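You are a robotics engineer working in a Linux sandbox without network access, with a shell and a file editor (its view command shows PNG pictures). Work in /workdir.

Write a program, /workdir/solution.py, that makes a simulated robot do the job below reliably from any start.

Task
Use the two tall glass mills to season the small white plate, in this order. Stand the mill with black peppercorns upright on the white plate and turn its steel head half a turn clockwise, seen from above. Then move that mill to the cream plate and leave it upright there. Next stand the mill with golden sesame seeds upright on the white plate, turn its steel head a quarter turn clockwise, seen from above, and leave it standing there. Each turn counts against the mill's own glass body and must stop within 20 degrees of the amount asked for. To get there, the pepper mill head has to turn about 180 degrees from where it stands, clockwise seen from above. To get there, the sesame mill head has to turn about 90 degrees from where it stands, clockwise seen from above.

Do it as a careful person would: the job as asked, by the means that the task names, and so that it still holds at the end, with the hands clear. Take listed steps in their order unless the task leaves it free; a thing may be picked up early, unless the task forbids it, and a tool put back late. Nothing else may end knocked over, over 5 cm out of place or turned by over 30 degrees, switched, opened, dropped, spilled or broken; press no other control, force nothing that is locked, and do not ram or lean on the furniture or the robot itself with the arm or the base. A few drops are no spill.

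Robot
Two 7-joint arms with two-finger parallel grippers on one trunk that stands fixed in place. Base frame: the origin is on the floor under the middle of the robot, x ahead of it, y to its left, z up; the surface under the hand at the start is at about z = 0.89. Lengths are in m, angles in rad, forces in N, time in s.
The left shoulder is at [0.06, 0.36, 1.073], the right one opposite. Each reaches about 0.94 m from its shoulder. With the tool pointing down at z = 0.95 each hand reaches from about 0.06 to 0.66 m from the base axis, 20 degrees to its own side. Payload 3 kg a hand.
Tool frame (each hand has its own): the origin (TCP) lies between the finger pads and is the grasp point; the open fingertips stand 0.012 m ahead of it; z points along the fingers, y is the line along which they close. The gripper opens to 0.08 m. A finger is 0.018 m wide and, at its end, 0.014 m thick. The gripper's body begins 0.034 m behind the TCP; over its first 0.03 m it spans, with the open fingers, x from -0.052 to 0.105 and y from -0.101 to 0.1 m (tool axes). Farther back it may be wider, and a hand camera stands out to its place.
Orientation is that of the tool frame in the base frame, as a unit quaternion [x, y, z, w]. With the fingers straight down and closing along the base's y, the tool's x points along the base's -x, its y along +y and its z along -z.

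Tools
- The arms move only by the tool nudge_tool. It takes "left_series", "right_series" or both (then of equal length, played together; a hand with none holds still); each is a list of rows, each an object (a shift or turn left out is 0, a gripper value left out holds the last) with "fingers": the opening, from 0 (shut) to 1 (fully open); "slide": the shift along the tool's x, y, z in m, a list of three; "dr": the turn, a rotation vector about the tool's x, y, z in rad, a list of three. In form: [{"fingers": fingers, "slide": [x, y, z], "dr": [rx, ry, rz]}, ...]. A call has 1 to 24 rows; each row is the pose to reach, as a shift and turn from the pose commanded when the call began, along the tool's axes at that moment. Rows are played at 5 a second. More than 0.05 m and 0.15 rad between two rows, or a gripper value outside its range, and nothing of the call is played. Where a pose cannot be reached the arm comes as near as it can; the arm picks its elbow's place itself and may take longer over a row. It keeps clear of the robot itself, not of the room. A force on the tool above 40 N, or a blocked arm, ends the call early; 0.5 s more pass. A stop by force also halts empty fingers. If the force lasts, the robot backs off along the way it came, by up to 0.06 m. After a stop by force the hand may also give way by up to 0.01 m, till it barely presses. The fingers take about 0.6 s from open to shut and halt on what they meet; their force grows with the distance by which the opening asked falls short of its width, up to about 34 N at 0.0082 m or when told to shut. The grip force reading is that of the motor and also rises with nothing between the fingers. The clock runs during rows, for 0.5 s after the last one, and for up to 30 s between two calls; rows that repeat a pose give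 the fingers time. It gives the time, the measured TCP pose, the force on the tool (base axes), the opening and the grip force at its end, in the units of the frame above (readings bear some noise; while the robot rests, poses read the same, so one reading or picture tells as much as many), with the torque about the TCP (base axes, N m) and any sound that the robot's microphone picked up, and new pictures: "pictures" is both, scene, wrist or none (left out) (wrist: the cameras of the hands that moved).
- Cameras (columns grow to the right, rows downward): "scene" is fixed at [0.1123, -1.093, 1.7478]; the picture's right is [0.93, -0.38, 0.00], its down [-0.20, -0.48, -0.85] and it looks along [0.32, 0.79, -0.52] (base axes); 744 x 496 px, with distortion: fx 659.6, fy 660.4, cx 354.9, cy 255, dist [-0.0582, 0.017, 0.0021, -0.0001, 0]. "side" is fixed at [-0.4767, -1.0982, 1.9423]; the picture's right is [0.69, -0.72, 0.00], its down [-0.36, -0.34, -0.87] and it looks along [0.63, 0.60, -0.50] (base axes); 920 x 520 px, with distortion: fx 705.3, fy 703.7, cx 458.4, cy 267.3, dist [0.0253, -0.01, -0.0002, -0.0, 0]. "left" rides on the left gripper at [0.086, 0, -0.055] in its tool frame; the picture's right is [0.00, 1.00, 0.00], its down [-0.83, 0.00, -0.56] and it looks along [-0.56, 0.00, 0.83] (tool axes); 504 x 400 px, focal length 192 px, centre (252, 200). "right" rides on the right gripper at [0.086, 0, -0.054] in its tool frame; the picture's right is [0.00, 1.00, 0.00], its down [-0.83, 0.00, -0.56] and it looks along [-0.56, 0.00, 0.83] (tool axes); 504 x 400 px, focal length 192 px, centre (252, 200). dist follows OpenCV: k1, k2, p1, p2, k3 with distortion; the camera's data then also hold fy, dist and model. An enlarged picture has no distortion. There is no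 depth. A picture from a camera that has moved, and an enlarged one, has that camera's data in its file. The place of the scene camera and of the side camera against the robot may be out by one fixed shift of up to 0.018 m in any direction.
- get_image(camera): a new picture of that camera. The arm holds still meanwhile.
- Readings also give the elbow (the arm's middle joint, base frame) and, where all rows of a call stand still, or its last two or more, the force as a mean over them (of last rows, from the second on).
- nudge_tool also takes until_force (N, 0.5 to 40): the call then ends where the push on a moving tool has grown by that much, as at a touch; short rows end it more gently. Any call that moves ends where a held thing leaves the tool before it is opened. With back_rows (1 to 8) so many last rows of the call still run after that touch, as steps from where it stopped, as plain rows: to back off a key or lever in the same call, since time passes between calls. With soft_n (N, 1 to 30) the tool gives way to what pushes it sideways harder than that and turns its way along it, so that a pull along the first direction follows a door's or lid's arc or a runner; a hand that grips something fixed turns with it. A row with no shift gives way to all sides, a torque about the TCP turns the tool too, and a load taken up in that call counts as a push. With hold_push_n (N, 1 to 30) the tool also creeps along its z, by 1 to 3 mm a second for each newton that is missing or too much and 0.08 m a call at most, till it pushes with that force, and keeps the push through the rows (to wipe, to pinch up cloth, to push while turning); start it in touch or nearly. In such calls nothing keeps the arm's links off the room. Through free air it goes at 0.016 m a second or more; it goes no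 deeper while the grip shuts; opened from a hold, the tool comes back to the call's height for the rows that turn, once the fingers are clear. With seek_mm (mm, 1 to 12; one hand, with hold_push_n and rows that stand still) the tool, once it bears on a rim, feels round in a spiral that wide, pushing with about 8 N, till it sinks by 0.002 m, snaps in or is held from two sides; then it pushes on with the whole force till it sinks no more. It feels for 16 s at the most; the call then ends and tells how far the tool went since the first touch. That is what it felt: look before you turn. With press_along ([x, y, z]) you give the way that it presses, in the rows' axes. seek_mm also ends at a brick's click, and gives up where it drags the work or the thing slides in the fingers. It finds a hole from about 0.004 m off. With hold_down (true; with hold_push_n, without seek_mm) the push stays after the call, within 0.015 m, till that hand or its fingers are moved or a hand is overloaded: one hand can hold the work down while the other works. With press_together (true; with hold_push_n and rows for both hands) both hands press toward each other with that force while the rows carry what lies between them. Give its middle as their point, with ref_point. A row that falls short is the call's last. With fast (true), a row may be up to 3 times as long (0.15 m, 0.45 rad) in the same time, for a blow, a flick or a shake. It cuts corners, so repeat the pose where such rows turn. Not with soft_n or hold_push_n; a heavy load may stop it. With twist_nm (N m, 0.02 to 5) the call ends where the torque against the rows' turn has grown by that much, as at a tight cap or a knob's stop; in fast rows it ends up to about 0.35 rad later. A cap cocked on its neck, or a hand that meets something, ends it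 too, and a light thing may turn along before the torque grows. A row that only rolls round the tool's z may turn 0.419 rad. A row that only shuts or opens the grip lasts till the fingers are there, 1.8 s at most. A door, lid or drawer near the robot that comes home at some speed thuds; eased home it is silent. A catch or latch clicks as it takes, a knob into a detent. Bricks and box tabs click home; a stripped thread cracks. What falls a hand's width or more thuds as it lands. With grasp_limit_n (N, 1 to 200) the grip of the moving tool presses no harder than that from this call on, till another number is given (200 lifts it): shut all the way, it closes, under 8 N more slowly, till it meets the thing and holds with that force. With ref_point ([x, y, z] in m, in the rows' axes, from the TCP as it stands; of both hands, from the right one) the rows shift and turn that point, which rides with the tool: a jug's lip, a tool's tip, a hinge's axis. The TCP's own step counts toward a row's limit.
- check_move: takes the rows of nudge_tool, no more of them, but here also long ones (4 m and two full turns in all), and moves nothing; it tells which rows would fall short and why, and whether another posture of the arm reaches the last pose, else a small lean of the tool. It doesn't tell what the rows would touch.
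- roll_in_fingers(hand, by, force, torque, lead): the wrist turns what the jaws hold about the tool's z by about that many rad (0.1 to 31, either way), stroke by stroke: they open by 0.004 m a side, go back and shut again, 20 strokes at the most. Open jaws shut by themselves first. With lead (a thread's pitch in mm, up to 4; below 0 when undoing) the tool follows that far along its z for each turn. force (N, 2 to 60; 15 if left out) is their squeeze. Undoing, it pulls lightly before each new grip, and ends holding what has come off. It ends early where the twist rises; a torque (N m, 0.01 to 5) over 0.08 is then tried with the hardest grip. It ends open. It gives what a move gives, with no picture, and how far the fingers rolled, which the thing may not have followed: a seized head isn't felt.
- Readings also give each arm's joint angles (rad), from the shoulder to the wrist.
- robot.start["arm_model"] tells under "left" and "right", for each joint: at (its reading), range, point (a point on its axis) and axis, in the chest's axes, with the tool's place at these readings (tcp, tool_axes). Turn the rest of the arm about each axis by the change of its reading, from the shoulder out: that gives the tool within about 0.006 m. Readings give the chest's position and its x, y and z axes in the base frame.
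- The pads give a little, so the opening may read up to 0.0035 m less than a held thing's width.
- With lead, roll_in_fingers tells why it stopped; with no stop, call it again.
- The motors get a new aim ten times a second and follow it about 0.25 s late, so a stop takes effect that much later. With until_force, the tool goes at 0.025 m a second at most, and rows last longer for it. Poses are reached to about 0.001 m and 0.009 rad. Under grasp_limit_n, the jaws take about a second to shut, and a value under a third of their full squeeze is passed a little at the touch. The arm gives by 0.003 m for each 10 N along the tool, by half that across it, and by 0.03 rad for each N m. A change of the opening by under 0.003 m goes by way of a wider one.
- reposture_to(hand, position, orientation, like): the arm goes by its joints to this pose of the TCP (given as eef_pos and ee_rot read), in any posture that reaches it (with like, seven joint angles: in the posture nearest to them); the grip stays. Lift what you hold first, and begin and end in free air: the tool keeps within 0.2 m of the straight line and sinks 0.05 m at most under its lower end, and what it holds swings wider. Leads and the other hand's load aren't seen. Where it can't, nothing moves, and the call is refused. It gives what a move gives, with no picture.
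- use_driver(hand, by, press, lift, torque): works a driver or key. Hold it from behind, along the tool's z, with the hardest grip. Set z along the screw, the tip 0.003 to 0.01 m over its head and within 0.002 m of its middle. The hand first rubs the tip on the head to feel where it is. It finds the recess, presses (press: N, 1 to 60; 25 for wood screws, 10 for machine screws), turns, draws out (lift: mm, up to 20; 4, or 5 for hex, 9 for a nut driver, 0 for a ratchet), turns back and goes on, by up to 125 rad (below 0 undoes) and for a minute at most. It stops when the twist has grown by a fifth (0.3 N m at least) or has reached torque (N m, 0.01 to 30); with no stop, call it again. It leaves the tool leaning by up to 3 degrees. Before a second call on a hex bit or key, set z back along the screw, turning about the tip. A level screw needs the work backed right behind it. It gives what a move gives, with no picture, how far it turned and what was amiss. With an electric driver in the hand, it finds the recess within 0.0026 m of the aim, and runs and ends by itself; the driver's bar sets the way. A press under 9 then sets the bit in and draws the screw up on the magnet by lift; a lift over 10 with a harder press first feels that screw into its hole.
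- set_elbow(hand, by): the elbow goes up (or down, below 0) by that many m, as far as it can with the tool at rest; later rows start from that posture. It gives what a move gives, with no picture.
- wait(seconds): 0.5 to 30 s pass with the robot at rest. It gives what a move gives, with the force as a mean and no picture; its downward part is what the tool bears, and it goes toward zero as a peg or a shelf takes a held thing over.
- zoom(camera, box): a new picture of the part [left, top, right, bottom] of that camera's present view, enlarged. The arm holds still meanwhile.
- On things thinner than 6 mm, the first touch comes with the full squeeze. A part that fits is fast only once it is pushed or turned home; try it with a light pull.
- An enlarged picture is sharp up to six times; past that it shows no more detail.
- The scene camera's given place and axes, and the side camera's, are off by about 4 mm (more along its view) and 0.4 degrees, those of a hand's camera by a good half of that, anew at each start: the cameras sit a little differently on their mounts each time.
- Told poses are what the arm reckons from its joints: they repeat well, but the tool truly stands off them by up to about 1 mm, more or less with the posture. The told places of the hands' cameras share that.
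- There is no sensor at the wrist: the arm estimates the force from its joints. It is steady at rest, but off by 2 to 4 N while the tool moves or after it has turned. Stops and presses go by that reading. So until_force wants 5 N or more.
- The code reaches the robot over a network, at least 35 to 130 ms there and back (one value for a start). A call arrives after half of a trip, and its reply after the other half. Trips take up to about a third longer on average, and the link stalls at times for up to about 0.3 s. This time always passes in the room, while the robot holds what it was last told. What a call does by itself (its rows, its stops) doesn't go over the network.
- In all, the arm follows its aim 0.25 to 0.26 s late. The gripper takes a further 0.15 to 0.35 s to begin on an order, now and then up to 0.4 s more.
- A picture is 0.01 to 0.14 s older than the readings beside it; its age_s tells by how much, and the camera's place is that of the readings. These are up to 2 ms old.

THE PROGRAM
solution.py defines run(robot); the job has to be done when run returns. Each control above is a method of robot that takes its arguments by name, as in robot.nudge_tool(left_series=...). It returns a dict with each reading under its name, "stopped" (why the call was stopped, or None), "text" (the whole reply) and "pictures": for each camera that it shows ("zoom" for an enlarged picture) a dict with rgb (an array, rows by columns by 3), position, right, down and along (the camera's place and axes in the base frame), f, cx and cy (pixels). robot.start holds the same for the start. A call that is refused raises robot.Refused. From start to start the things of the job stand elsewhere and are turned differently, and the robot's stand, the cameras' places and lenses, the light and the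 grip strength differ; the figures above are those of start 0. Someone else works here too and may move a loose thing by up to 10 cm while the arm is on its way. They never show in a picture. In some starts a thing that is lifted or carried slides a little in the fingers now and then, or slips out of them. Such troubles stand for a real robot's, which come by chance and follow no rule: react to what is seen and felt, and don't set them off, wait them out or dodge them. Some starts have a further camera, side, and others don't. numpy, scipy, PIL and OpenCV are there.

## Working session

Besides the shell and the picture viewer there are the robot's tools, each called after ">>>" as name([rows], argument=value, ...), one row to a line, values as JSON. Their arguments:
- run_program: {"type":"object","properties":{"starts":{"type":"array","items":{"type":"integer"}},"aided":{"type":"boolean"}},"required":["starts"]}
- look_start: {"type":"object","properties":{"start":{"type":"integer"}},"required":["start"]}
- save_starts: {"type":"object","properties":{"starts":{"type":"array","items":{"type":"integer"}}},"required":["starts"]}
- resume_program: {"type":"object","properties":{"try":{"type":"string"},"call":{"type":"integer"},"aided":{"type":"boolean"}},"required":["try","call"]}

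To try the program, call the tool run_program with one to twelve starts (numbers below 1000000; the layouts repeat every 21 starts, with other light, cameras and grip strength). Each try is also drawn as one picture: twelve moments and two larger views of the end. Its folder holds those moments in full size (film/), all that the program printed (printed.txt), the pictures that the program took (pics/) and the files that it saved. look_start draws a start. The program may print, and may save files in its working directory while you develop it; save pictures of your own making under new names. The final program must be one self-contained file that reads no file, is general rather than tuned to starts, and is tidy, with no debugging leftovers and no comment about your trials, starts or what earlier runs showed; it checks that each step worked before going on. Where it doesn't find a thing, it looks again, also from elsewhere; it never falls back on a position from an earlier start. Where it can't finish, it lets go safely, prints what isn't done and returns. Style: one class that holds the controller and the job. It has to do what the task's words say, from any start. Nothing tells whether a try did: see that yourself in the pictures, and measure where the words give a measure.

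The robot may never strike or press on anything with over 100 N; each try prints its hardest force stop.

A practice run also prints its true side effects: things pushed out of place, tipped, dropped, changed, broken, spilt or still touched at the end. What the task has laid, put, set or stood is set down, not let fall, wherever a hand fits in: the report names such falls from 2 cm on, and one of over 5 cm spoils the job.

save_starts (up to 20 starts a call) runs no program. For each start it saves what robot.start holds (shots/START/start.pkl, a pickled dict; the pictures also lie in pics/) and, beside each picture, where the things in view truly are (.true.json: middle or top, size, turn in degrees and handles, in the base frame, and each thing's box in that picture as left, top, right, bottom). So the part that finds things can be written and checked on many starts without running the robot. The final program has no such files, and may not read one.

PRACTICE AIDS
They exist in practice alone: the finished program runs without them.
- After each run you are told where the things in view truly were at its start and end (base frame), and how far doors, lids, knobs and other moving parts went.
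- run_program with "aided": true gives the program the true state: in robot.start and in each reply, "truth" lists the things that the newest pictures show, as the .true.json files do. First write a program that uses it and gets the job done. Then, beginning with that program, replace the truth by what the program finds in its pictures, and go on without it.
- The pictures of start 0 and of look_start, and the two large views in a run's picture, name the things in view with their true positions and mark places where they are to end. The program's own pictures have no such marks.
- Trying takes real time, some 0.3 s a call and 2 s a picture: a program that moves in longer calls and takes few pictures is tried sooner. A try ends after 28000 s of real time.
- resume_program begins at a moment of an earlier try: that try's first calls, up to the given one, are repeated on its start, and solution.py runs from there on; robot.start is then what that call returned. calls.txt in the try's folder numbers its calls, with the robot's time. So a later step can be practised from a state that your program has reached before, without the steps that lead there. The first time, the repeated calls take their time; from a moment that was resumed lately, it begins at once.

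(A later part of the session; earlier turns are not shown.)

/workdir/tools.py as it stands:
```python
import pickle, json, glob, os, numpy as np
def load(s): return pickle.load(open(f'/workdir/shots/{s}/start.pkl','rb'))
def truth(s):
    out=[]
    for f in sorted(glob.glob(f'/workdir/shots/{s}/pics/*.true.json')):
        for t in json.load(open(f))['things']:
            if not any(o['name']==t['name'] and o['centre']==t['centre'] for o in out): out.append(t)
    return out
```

View /workdir/v/m0.png

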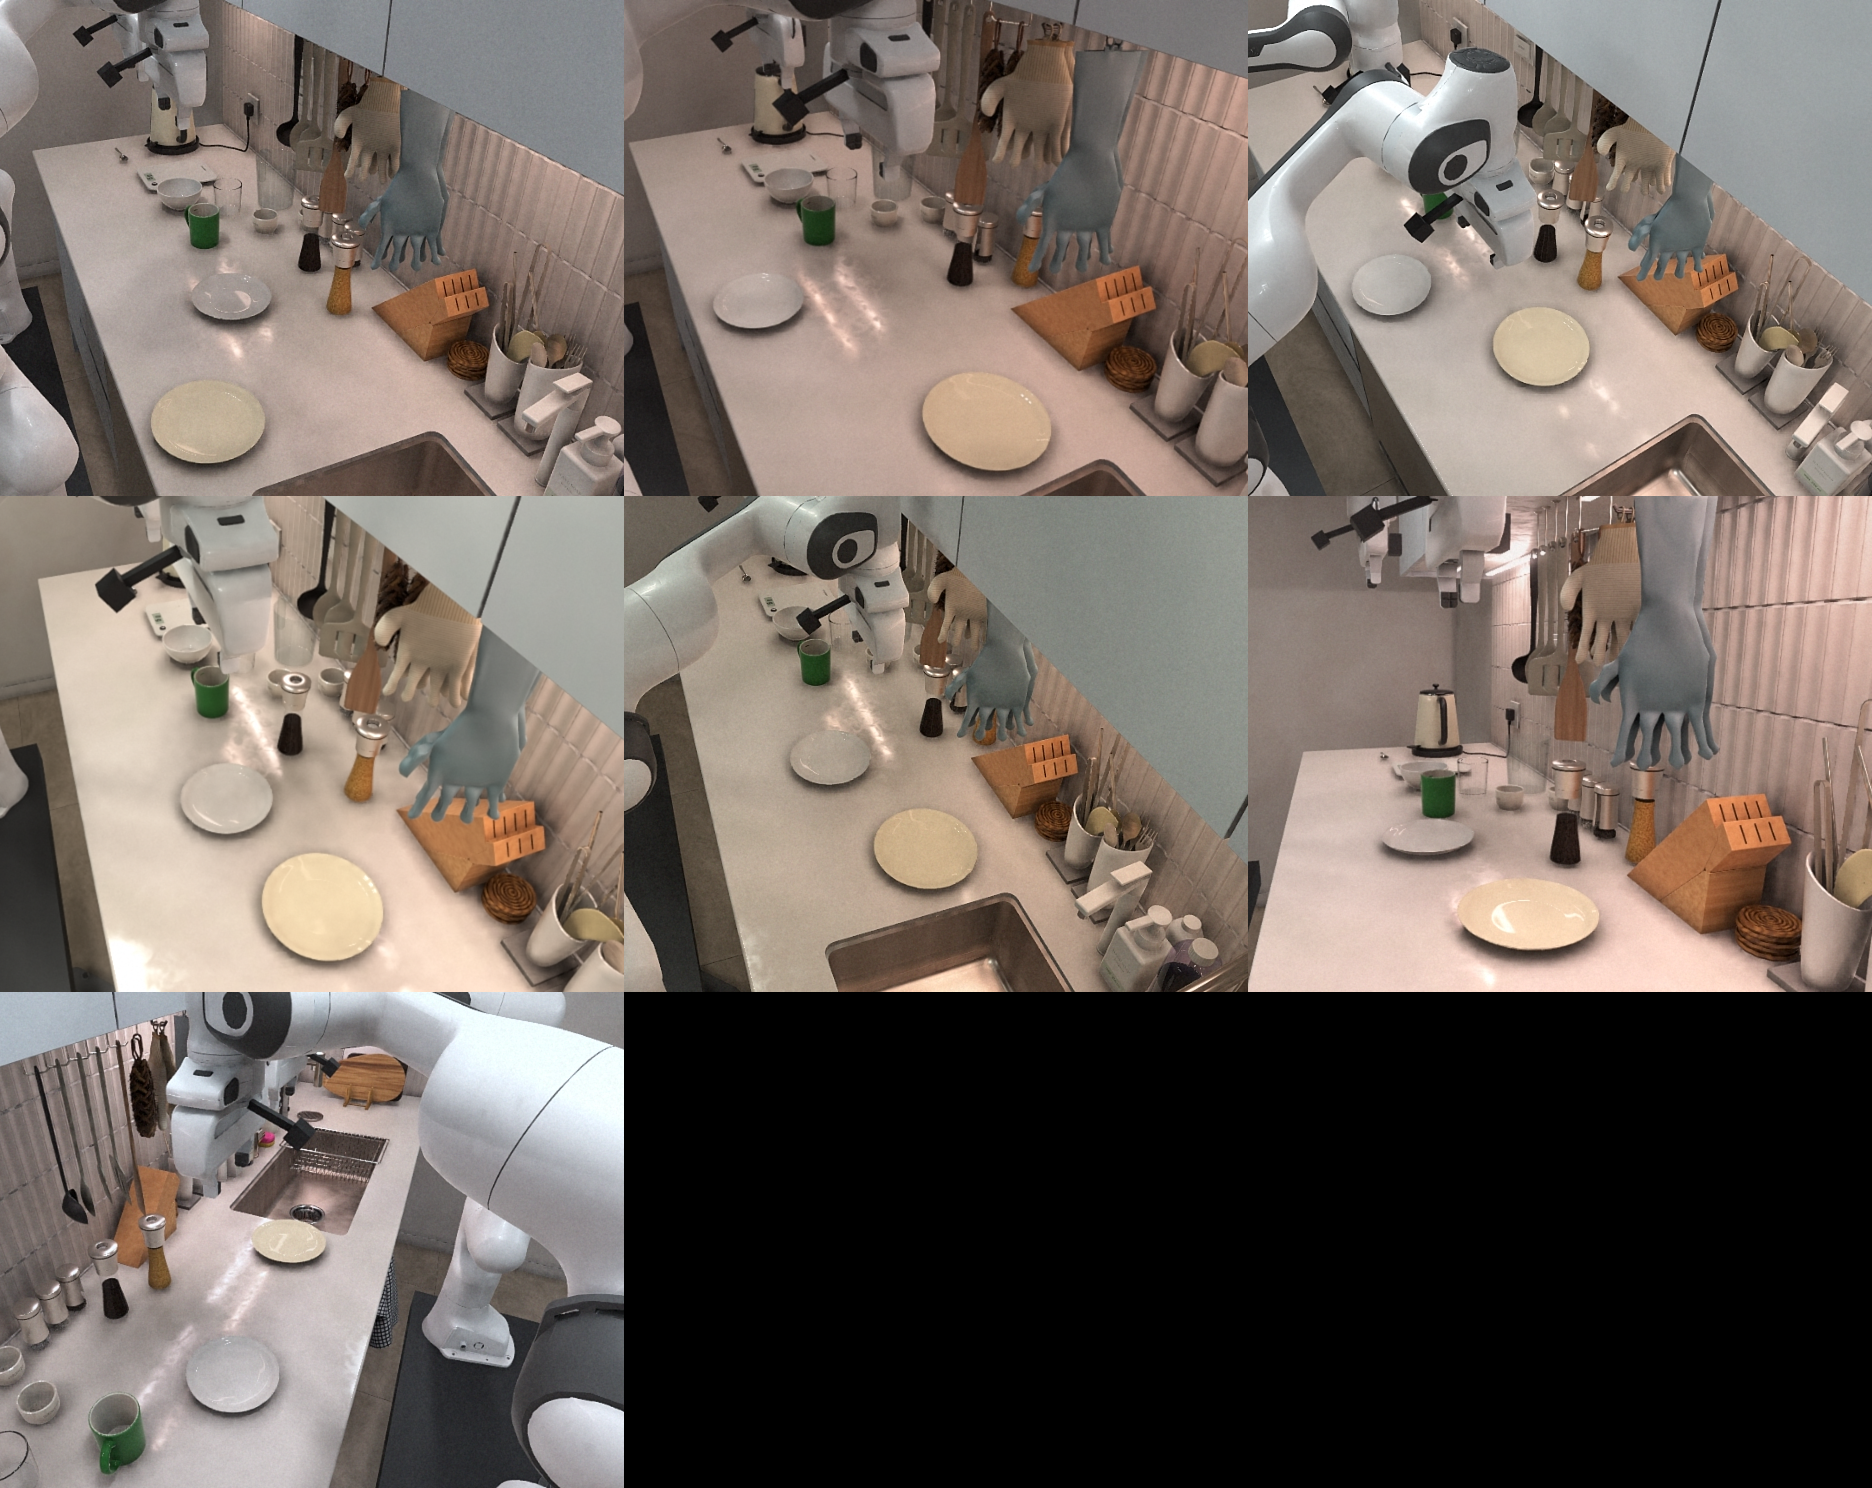

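View /workdir/v/m1.png

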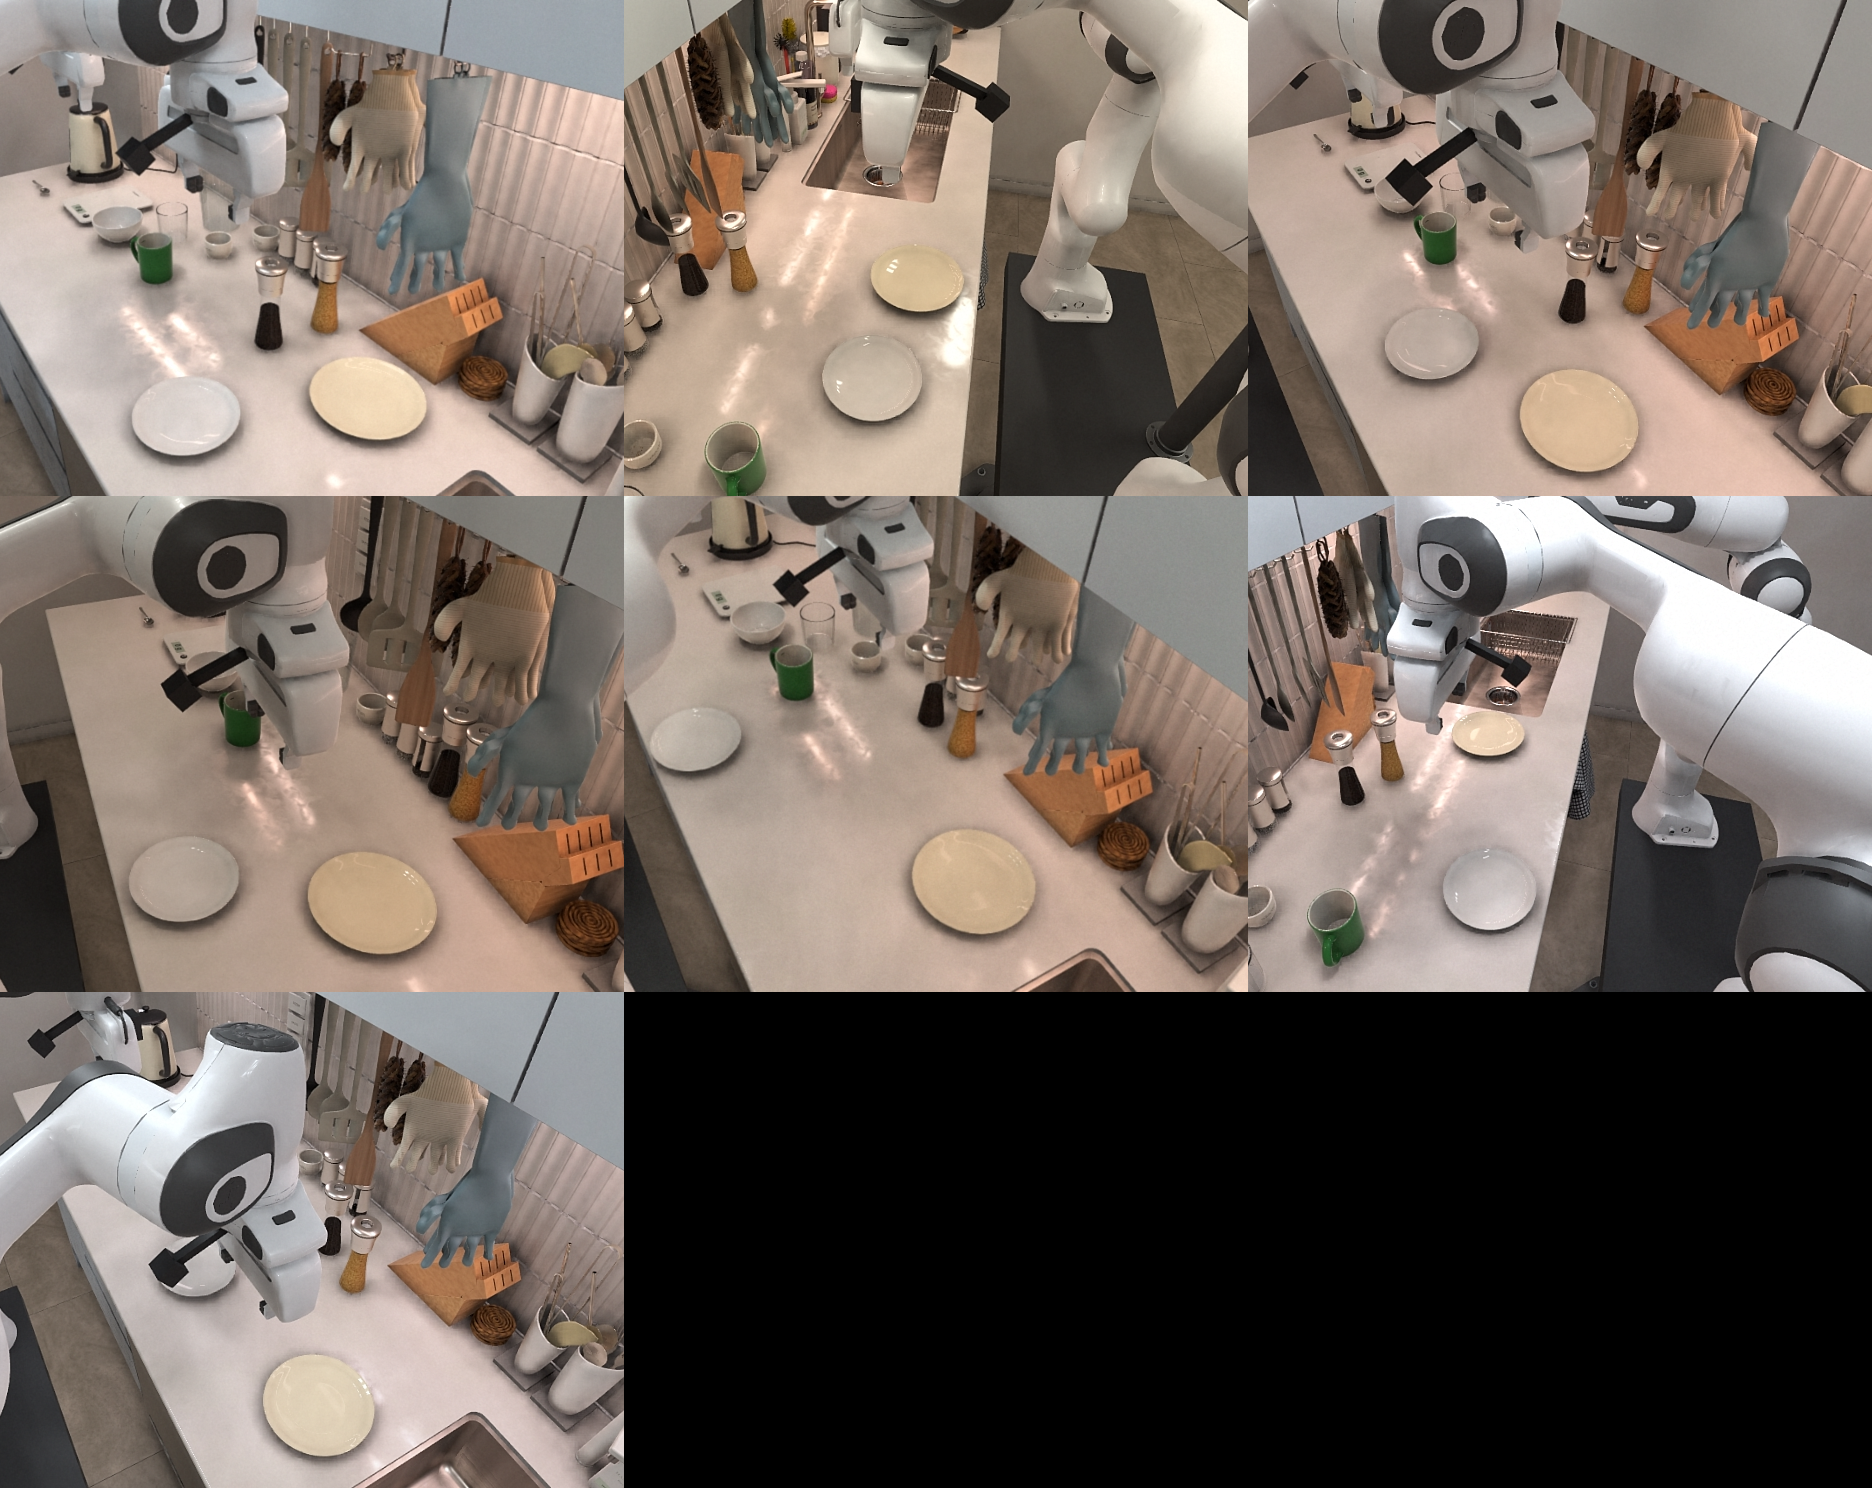

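View /workdir/v/m2.png

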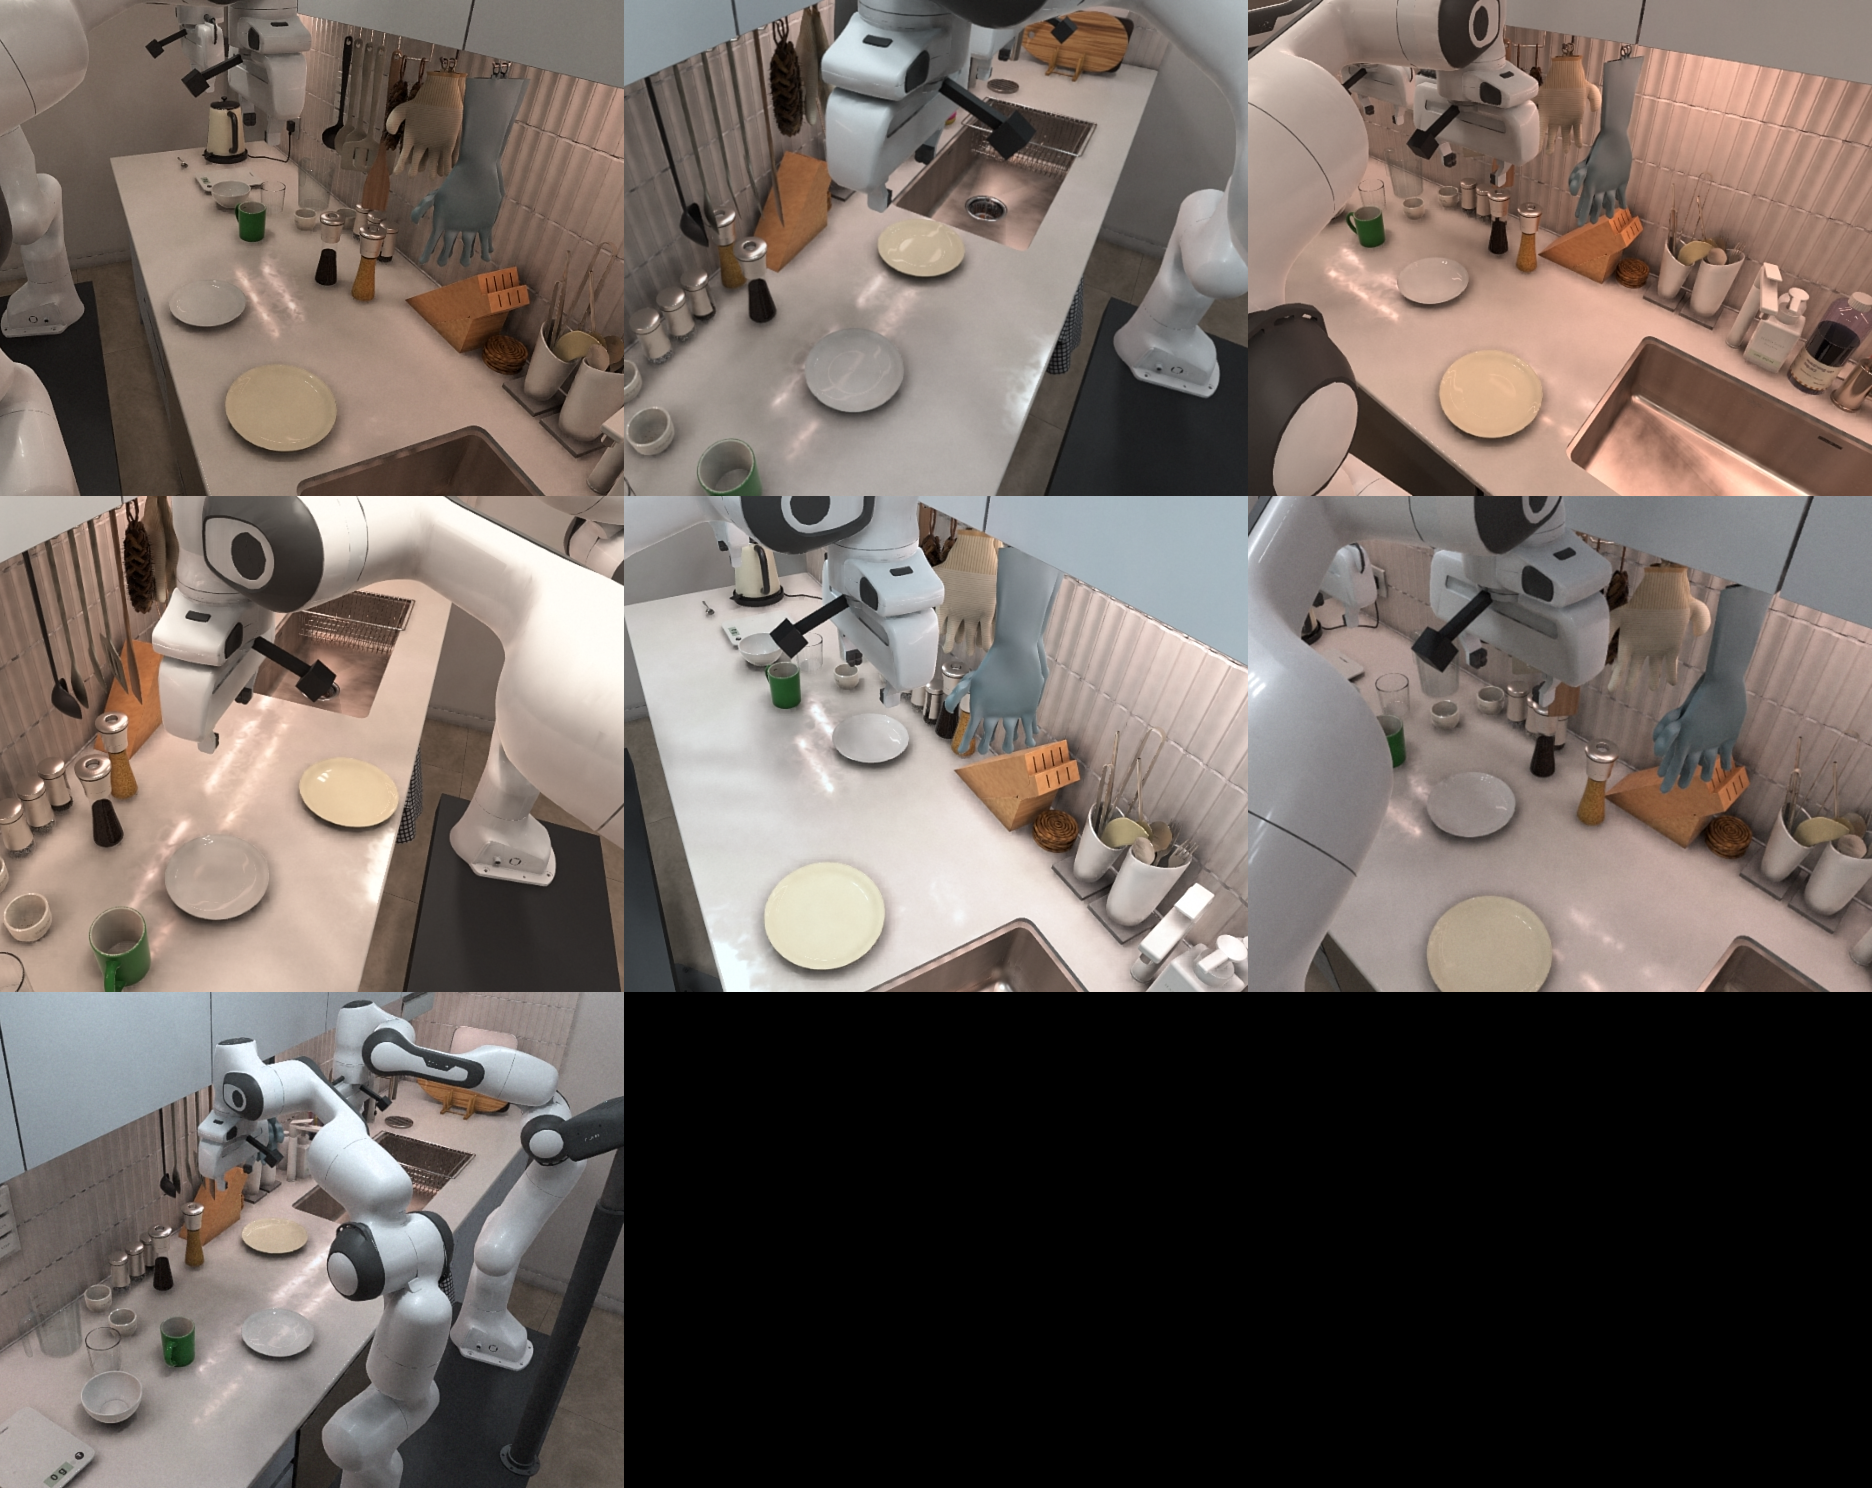

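```bash
cd /workdir; python3 -c "
from tools import *
from PIL import Image
import cv2
ims=[]
for s in [1,4,10,18,7,13]:
    for c in ['right','left']:
        im=load(s)['pictures'][c]['rgb'][::-1,::-1].copy()
        cv2.putText(im,str(s)+c,(10,30),0,1,(255,255,0),2)
        ims.append(im)
Image.fromarray(np.vstack([np.hstack(ims[i*4:i*4+4]) for i in range(3)])).save('v/w.png')
for t in truth(1)+truth(10):
    if 'rubber' in t['name']: print(t)
"
```

```text
{'name': 'rubber glove', 'centre': [0.74, -0.25, 1.285], 'corners': [[0.797, -0.276, 1.148], [0.675, -0.209, 1.23], [0.667, -0.222, 1.217], [0.791, -0.287, 1.148]], 'top_z': 1.45, 'own_corners': [[0.672, -0.211, 1.217], [0.675, -0.23, 1.226], [0.799, -0.284, 1.149], [0.775, -0.258, 1.449]], 'lies_open': 0.15, 'box': [0, 255, 18, 286]}
{'name': 'rubber glove loop', 'centre': [0.744, -0.243, 1.46], 'size': [0.016, 0.013, 0.024], 'yaw': -91.0, 'tilt': 1, 'foot_top_z': [1.448, 1.472]}
{'name': 'rubber glove', 'centre': [0.762, -0.237, 1.285], 'corners': [[0.824, -0.254, 1.149], [0.699, -0.193, 1.23], [0.691, -0.208, 1.229], [0.818, -0.265, 1.148]], 'top_z': 1.45, 'own_corners': [[0.696, -0.194, 1.217], [0.727, -0.229, 1.448], [0.826, -0.262, 1.149], [0.805, -0.244, 1.234]], 'lies_open': 0.16, 'box': [0, 264, 36, 329]}
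{'name': 'rubber glove loop', 'centre': [0.758, -0.243, 1.46], 'size': [0.016, 0.013, 0.024], 'yaw': -91.0, 'tilt': 1, 'foot_top_z': [1.448, 1.472]}
{'name': 'rubber glove', 'centre': [0.74, -0.299, 1.285], 'corners': [[0.797, -0.326, 1.148], [0.675, -0.259, 1.23], [0.667, -0.272, 1.217], [0.791, -0.337, 1.148]], 'top_z': 1.45, 'own_corners': [[0.672, -0.261, 1.217], [0.675, -0.28, 1.226], [0.799, -0.334, 1.149], [0.775, -0.307, 1.449]], 'lies_open': 0.15, 'box': [0, 267, 26, 307]}
{'name': 'rubber glove', 'centre': [0.762, -0.286, 1.285], 'corners': [[0.824, -0.304, 1.149], [0.699, -0.243, 1.23], [0.691, -0.258, 1.229], [0.818, -0.314, 1.148]], 'top_z': 1.45, 'own_corners': [[0.696, -0.244, 1.217], [0.727, -0.279, 1.448], [0.826, -0.311, 1.149], [0.805, -0.293, 1.234]], 'lies_open': 0.16, 'box': [0, 275, 43, 349]}
{'name': 'palm scrubber', 'centre': [0.736, -0.082, 1.36], 'size': [0.042, 0.031, 0.179], 'yaw': -150.0, 'tilt': 0, 'foot_top_z': [1.27, 1.449]}
{'name': 'palm scrubber', 'centre': [0.754, -0.113, 1.352], 'size': [0.042, 0.031, 0.194], 'yaw': -150.0, 'tilt': 0, 'foot_top_z': [1.255, 1.449]}
```

View /workdir/v/w.png

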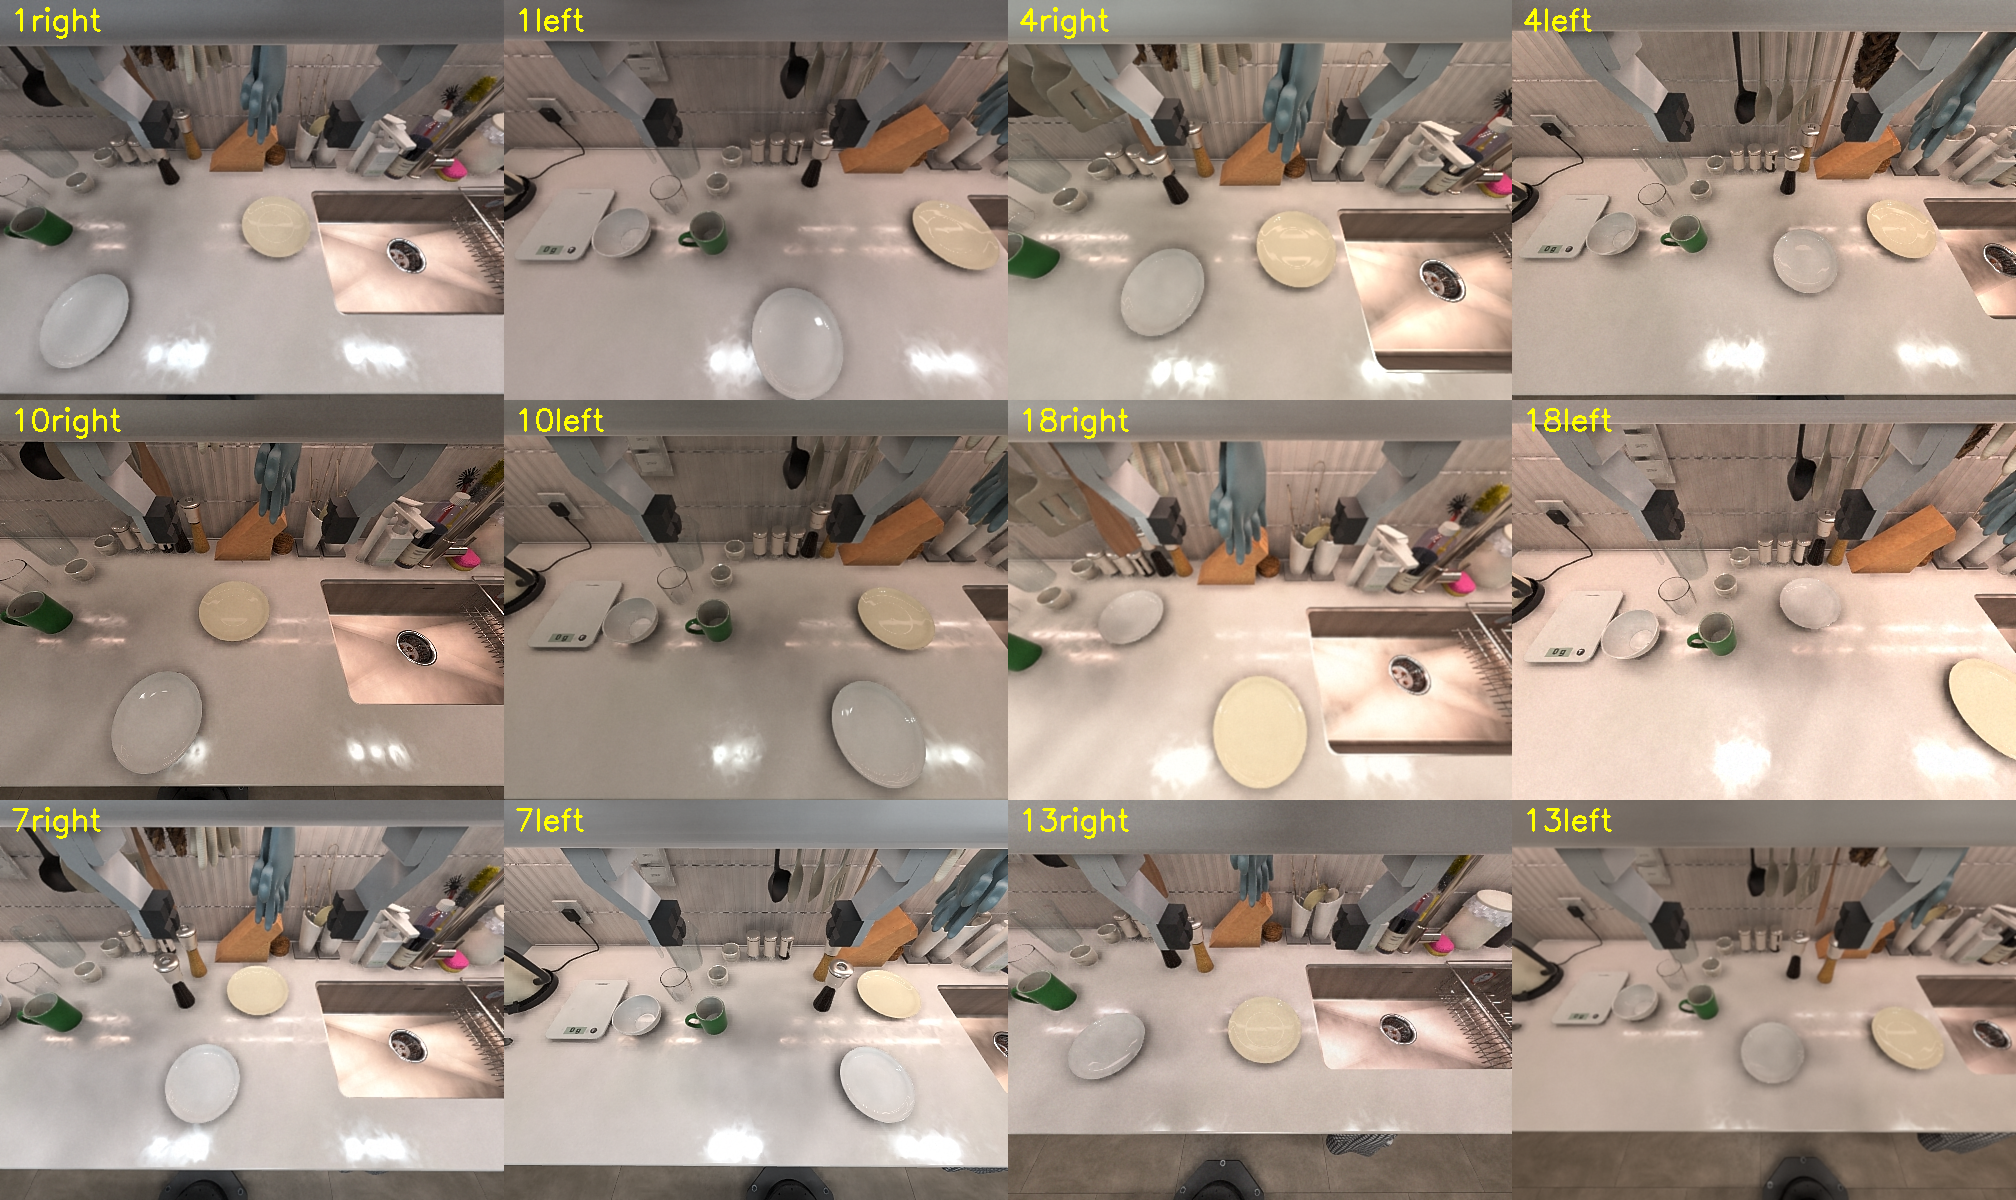

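```bash
cd /workdir; cat > solution.py <<'E'
import numpy as np, pickle
def proj(p, X):
    d=np.asarray(X)-p['position']; z=d@p['along']
    return p['cx']+p['f']*(d@p['right'])/z, p['cy']+p['f']*(d@p['down'])/z, z
def run(robot):
    s=robot.start
    print([k for k in s])
    print([m for m in dir(robot) if not m.startswith('_')])
    out=[]
    for t in s['truth']:
        if t['name'] in ('pepper mill','sesame mill'):
            for cam in ['scene']:
                p=s['pictures'][cam]
                u,v,z=proj(p,[t['centre'][0],t['centre'][1],0.985]); h=p['f']*0.12/z
                r=robot.zoom(camera=cam,box=[int(u-h),int(v-h),int(u+h),int(v+h)])
                q=r['pictures']['zoom']; print(r['text'][:300], {k:(v if k!='rgb' else v.shape) for k,v in q.items()})
    p=s['pictures']['right']
    r=robot.zoom(camera='right',box=[200,150,400,300]); q=r['pictures']['zoom'];print(list(r), {k:(v if k!='rgb' else v.shape) for k,v in q.items()})
    r=robot.check_move(right_series=[{'slide':[0,0,0.1]},{'slide':[-0.6,0,0.1]}]); print(r)
    r=robot.check_move(right_series=[{'slide':[0,0.2,0.0]},{'slide':[0,0.45,0.0]}]); print(r)
    r=robot.nudge_tool(right_series=[{'slide':[0,0.0,0.03]}]); print(r)
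E
```

```text
(no output)
```

>>> run_program(starts=[5], aided=true)

```text
start 5: the program ran to its end; ended at 1 s after 6 calls; force stops 0; side effects: none; picture: runs/003_start5/film.png
truly, at the start (base frame, m): pepper mill middle [0.756, -0.021, 0.959], turned 74.0 degrees; side plate middle [0.531, 0.125, 0.9], turned -169.0 degrees; pepper mill head middle [0.756, -0.021, 1.053], turned to 0.0 degrees (shut 0.0, open 360.0); side plate middle [0.615, -0.206, 0.9], turned -13.0 degrees; sesame mill middle [0.89, -0.056, 0.959], turned -90.0 degrees; sesame mill head middle [0.89, -0.056, 1.053], turned to -0.0 degrees (shut 0.0, open 360.0); rubber glove middle [0.74, -0.299, 1.285], its own corners [[0.672, -0.261, 1.217], [0.675, -0.28, 1.226], [0.799, -0.334, 1.149], [0.775, -0.307, 1.449]], 15% lying open; cotton glove middle [0.735, -0.184, 1.342], its own corners [[0.681, -0.134, 1.339], [0.697, -0.165, 1.267], [0.772, -0.226, 1.265], [0.761, -0.197, 1.436]], 22% lying open; rubber glove middle [0.762, -0.286, 1.285], its own corners [[0.696, -0.244, 1.217], [0.727, -0.279, 1.448], [0.826, -0.311, 1.149], [0.805, -0.293, 1.234]], 16% lying open; rubber glove loop middle [0.744, -0.293, 1.46], turned -91.0 degrees; rubber glove loop middle [0.758, -0.293, 1.46], turned -91.0 degrees; cotton glove middle [0.767, -0.18, 1.342], its own corners [[0.73, -0.138, 1.265], [0.741, -0.167, 1.436], [0.821, -0.23, 1.339], [0.805, -0.199, 1.267]], 23% lying open; cotton glove loop middle [0.744, -0.182, 1.447], turned -91.0 degrees; cotton glove loop middle [0.758, -0.182, 1.447], turned -91.0 degrees; palm scrubber middle [0.754, -0.113, 1.352], turned -150.0 degrees; ladle middle [0.743, 0.136, 1.326], turned -38.0 degrees
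truly, at the end (base frame, m): pepper mill middle [0.756, -0.021, 0.959], turned 74.0 degrees; side plate middle [0.531, 0.125, 0.9], turned -169.0 degrees; pepper mill head middle [0.756, -0.021, 1.053], turned to 0.0 degrees (shut 0.0, open 360.0); side plate middle [0.615, -0.206, 0.9], turned -13.0 degrees; sesame mill middle [0.89, -0.056, 0.959], turned -90.0 degrees; sesame mill head middle [0.89, -0.056, 1.053], turned to -0.0 degrees (shut 0.0, open 360.0); rubber glove middle [0.74, -0.299, 1.285], its own corners [[0.672, -0.261, 1.217], [0.675, -0.28, 1.226], [0.799, -0.334, 1.149], [0.775, -0.307, 1.449]], 15% lying open; cotton glove middle [0.735, -0.184, 1.342], its own corners [[0.681, -0.134, 1.339], [0.697, -0.165, 1.267], [0.772, -0.226, 1.265], [0.761, -0.197, 1.436]], 22% lying open; rubber glove middle [0.762, -0.286, 1.285], its own corners [[0.696, -0.244, 1.217], [0.727, -0.279, 1.448], [0.826, -0.311, 1.149], [0.805, -0.293, 1.234]], 16% lying open; rubber glove loop middle [0.744, -0.293, 1.46], turned -91.0 degrees; cotton glove middle [0.767, -0.18, 1.342], its own corners [[0.73, -0.138, 1.265], [0.741, -0.167, 1.436], [0.821, -0.23, 1.339], [0.805, -0.199, 1.267]], 23% lying open; rubber glove loop middle [0.758, -0.293, 1.46], turned -91.0 degrees; cotton glove loop middle [0.744, -0.182, 1.447], turned -91.0 degrees; palm scrubber middle [0.754, -0.113, 1.352], turned -150.0 degrees; ladle middle [0.743, 0.136, 1.326], turned -38.0 degrees; palm scrubber middle [0.736, -0.082, 1.36], turned -150.0 degrees
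truly, parts that move: pepper mill head turns from 0 (shut) to 360 (open) degrees: 0 at the start, 0 to 0 on the way, 0 at the end; sesame mill head turns from 0 (shut) to 360 (open) degrees: -0 at the start, -0 to -0 on the way, -0 at the end
 mill', 'centre': [0.89, -0.056, 0.959], 'size': [0.061, 0.061, 0.139], 'yaw': -90.0, 'tilt': 0, 'foot_top_z': [0.89, 1.029]}, {'name': 'sesame mill head', 'centre': [0.89, -0.056, 1.053], 'handles': [[0.89, -0.056, 1.057]], 'moves': 'turns', 'axis': [0.0, 0.0, 1.0], 'pivot': [0.89, -0.056, 1.049], 'now': -0.0, 'shut_open': [0.0, 360.0]}, {'name': 'rubber glove', 'centre': [0.74, -0.299, 1.285], 'corners': [[0.797, -0.326, 1.148], [0.675, -0.259, 1.23], [0.667, -0.272, 1.217], [0.791, -0.337, 1.148]], 'top_z': 1.45, 'own_corners': [[0.672, -0.261, 1.217], [0.675, -0.28, 1.226], [0.799, -0.334, 1.149], [0.775, -0.307, 1.449]], 'lies_open': 0.15}, {'name': 'cotton glove', 'centre': [0.735, -0.184, 1.342], 'corners': [[0.775, -0.209, 1.366], [0.691, -0.133, 1.346], [0.681, -0.142, 1.335], [0.765, -0.227, 1.265]], 'top_z': 1.437, 'own_corners': [[0.681, -0.134, 1.339], [0.697, -0.165, 1.267], [0.772, -0.226, 1.265], [0.761, -0.197, 1.436]], 'lies_open': 0.22}, {'name': 'rubber glove', 'centre': [0.762, -0.286, 1.285], 'corners': [[0.824, -0.304, 1.149], [0.699, -0.243, 1.23], [0.691, -0.258, 1.229], [0.818, -0.314, 1.148]], 'top_z': 1.45, 'own_corners': [[0.696, -0.244, 1.217], [0.727, -0.279, 1.448], [0.826, -0.311, 1.149], [0.805, -0.293, 1.234]], 'lies_open': 0.16}, {'name': 'rubber glove loop', 'centre': [0.744, -0.293, 1.46], 'size': [0.016, 0.013, 0.024], 'yaw': -91.0, 'tilt': 1, 'foot_top_z': [1.448, 1.472]}, {'name': 'cotton glove', 'centre': [0.767, -0.18, 1.342], 'corners': [[0.821, -0.222, 1.335], [0.737, -0.137, 1.265], [0.727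, -0.155, 1.366], [0.811, -0.231, 1.346]], 'top_z': 1.437, 'own_corners': [[0.73, -0.138, 1.265], [0.741, -0.167, 1.436], [0.821, -0.23, 1.339], [0.805, -0.199, 1.267]], 'lies_open': 0.23}, {'name': 'rubber glove loop', 'centre': [0.758, -0.293, 1.46], 'size': [0.016, 0.013, 0.024], 'yaw': -91.0, 'tilt': 1, 'foot_top_z': [1.448, 1.472]}, {'name': 'cotton glove loop', 'centre': [0.744, -0.182, 1.447], 'size': [0.018, 0.012, 0.024], 'yaw': -91.0, 'tilt': 0, 'foot_top_z': [1.436, 1.459]}, {'name': 'palm scrubber', 'centre': [0.754, -0.113, 1.352], 'size': [0.042, 0.031, 0.194], 'yaw': -150.0, 'tilt': 0, 'foot_top_z': [1.255, 1.449]}, {'name': 'ladle', 'centre': [0.743, 0.136, 1.326], 'size': [0.076, 0.034, 0.255], 'yaw': -38.0, 'tilt': 0, 'foot_top_z': [1.199, 1.454]}, {'name': 'palm scrubber', 'centre': [0.736, -0.082, 1.36], 'size': [0.042, 0.031, 0.179], 'yaw': -150.0, 'tilt': 0, 'foot_top_z': [1.27, 1.449]}], 'pictures': {}}
```

```bash
cd /workdir/runs/003_start5; ls . pics; sed -e "s/'truth': \[.*\], 'pictures'/'pictures'/" printed.txt | cut -c1-1800; cat calls.txt | cut -c1-200
```

```text
.:
calls.txt
film
film.png
pics
printed.txt
solution.py

pics:
000_left.json
000_left.png
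000_right.json
000_right.png
000_scene.json
000_scene.png
000_side.json
000_side.png
001_zoom.json
001_zoom.png
002_zoom.json
002_zoom.png
003_zoom.json
003_zoom.png
['stopped', 'text', 'time', 'left_eef_pos', 'left_ee_rot', 'left_contact_force', 'left_moment', 'left_width', 'left_grasp_force', 'left_joint angles', 'left_elbow', 'right_eef_pos', 'right_ee_rot', 'right_contact_force', 'right_moment', 'right_width', 'right_grasp_force', 'right_joint angles', 'right_elbow', 'chest position', 'chest axes', 'truth', 'pictures', 'arm_model']
['Refused', 'start']
3.66 times; it has an f, cx and cy of its own {'position': array([ 0.3584, -0.8489,  1.284 ]), 'right': array([ 0.9631, -0.2693,  0.    ]), 'down': array([-0.0525, -0.1879, -0.9808]), 'along': array([ 0.2641,  0.9446, -0.1951]), 'f': 1959.7, 'cx': 40.0, 'cy': 7.6, 'age_s': 0.102, 'rgb': (500, 744, 3)}
3.64 times; it has an f, cx and cy of its own {'position': array([ 0.3584, -0.8489,  1.284 ]), 'right': array([ 0.9631, -0.2693,  0.    ]), 'down': array([-0.0525, -0.1879, -0.9808]), 'along': array([ 0.2641,  0.9446, -0.1951]), 'f': 1948.3, 'cx': -245.6, 'cy': 11.7, 'age_s': 0.102, 'rgb': (500, 744, 3)}
['stopped', 'text', '2.52 times; it has an f, cx and cy of its own', 'truth', 'pictures'] {'position': array([ 0.4118, -0.2879,  1.3836]), 'right': array([5.e-04, 1.e+00, 9.e-04]), 'down': array([ 0.8263, -0.0009,  0.5632]), 'along': array([ 5.632e-01,  4.000e-04, -8.263e-01]), 'f': 483.4, 'cx': 131.0, 'cy': 137.0, 'age_s': 0.087, 'rgb': (400, 504, 3)}
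{'stopped': None, 'text': 'right hand would fall short: row 2 (row 2: the arm is stretched; short by 0.332 m and 0.0 rad; no clear posture reaches the last pose from here)', 'right hand would fall short': 'row 2 (row 2: the arm is stretched; short by 0.332 m and 0.0 rad; no clear posture reaches the last pose from here)', 'pictures': {}}
{'stopped': None, 'text': 'right hand would fall short: row 2 (row 2: the arm would meet the other arm; short by 0.099 m and 0.0 rad; no clear posture reaches the last pose from here)', 'right hand would fall short': 'row 2 (row 2: the arm would meet the other arm; short by 0.099 m and 0.0 rad; no clear posture reaches the last pose from here)', 'pictures': {}}
{'stopped': None, 'text': "time: 1.3\nleft_eef_pos: [0.4464, 0.19, 1.3923]\nleft_ee_rot: [0.0, 1.0, 0.0, 0.0]\nleft_contact_force: [-0.4, -0.3, -1.0]\nleft_moment: [0.06, -0.03, 0.04]\nleft_width: 0.0801\nleft_grasp_force: 0.0\nleft_joint angles: [0.173, -0.272, 0.183, 1.515, 0.052, 1.895, 0.367]\nleft_elbow: [0.0511, 0.3459, 1.3991]\nright_eef_pos: [0.4976, -0.2874, 1.2996]\nright_ee_rot: [0.0, 1.0, 0.0, -0.001]\nright_contact_force: [0.0, -1.1, 1.4]\nright_moment: [0.08, -0.02, 0.06]\nright_width: 0.0801\nright_grasp_force: 0.1\nright_joint angles: [0.075, -0.323, 0.072, 1.826, 0.023, 1.639, 0.145]\nright_elbow: [0.037, -0.3561, 1.3991]\nright joints allow a turn about the tool's z of: [2.094, -4.014]\nchest position: [-0.0003, 0.0002, 1.0729]\nchest axes: [[1.0, 0.0, 0.0002], [0.0, 1.0, -0.0001], [-0.0002, 0.0001, 1.0]]", 'time': 1.3, 'left_eef_pos': [0.4464, 0.19, 1.3923], 'left_ee_rot': [0.0, 1.0, 0.0, 0.0], 'left_contact_force': [-0.4, -0.3, -1.0], 'left_moment': [0.06, -0.03, 0.04], 'left_width': 0.0801, 'left_grasp_force': 0.0, 'left_joint angles': [0.173, -0.272, 0.183, 1.515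, 0.052, 1.895, 0.367], 'left_elbow': [0.0511, 0.3459, 1.3991], 'right_eef_pos': [0.4976, -0.2874, 1.2996], 'right_ee_rot': [0.0, 1.0, 0.0, -0.001], 'right_contact_force': [0.0, -1.1, 1.4], 'right_moment': [0.08, -0.02, 0.06], 'right_width': 0.0801, 'right_grasp_force': 0.1, 'right_joint angles': [0.075, -0.323, 0.072, 1.826, 0.023, 1.639, 0.145], 'right_elbow': [0.037, -0.3561, 1.3991], "right joints allow a turn about the tool's z of": [2.094, -4.014], 'chest position': [-0.0003, 0.0002, 1.0729], 'chest axes': [[1.0, 0.0, 0.0002], [0.0, 1.0, -0.0001], [-0.0002, 0.0001, 1.0]], 'pictures': {}}
1 0.1 s zoom
2 0.2 s zoom
3 0.3 s zoom
4 0.4 s check_move
5 0.5 s check_move
6 1.3 s nudge_tool
```

```bash
cd /workdir; cat >> tools.py <<'E'
import cv2
from PIL import Image
def pic(path):
    p={k:(np.array(v) if isinstance(v,list) else v) for k,v in json.load(open(path+'.json')).items()}
    p['rgb']=np.array(Image.open(path+'.png').convert('RGB')); return p
def proj(p,X):
    d=np.asarray(X,float)-p['position']; z=d@p['along']; x=d@p['right']/z; y=d@p['down']/z
    if 'dist' in p:
        k1,k2,p1,p2,k3=p['dist']; r2=x*x+y*y; g=1+k1*r2+k2*r2**2+k3*r2**3
        x,y=x*g+2*p1*x*y+p2*(r2+2*x*x), y*g+p1*(r2+2*y*y)+2*p2*x*y
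    return np.stack([p['cx']+p['f']*x,p['cy']+p.get('fy',p['f'])*y],-1)
def rect(p,O,U,V,us,vs):
    X=np.asarray(O)+us[None,:,None]*np.asarray(U)+vs[:,None,None]*np.asarray(V)
    uv=proj(p,X).astype(np.float32)-0.5
    return cv2.remap(p['rgb'],uv[...,0],uv[...,1],cv2.INTER_CUBIC)
def save(im,n): Image.fromarray(np.ascontiguousarray(im)).save('/workdir/v/'+n+'.png')
E
python3 -c "
from tools import *
ims=[]
for n,c in (('001',[0.756,-0.021,0.89]),('002',[0.89,-0.056,0.89])):
    p=pic('runs/003_start5/pics/%s_zoom'%n)
    d=np.array(c)-p['position']; d[2]=0; d/=np.linalg.norm(d); U=np.array([d[1],-d[0],0])
    im=rect(p,c,U,[0,0,1],np.arange(-200,200)*0.00025,np.arange(820,-80,-1)*0.00025)
    for k in range(0,21):
        y=820-k*40; cv2.line(im,(0,y),(60,y),(0,255,0),1); cv2.putText(im,str(k*10),(0,y-2),0,0.4,(255,255,0),1)
    for k in range(-4,5): cv2.line(im,(200+k*40,870),(200+k*40,900),(0,255,0),1)
    ims.append(im)
save(np.hstack(ims),'mill')
"
```

```text
(no output)
```

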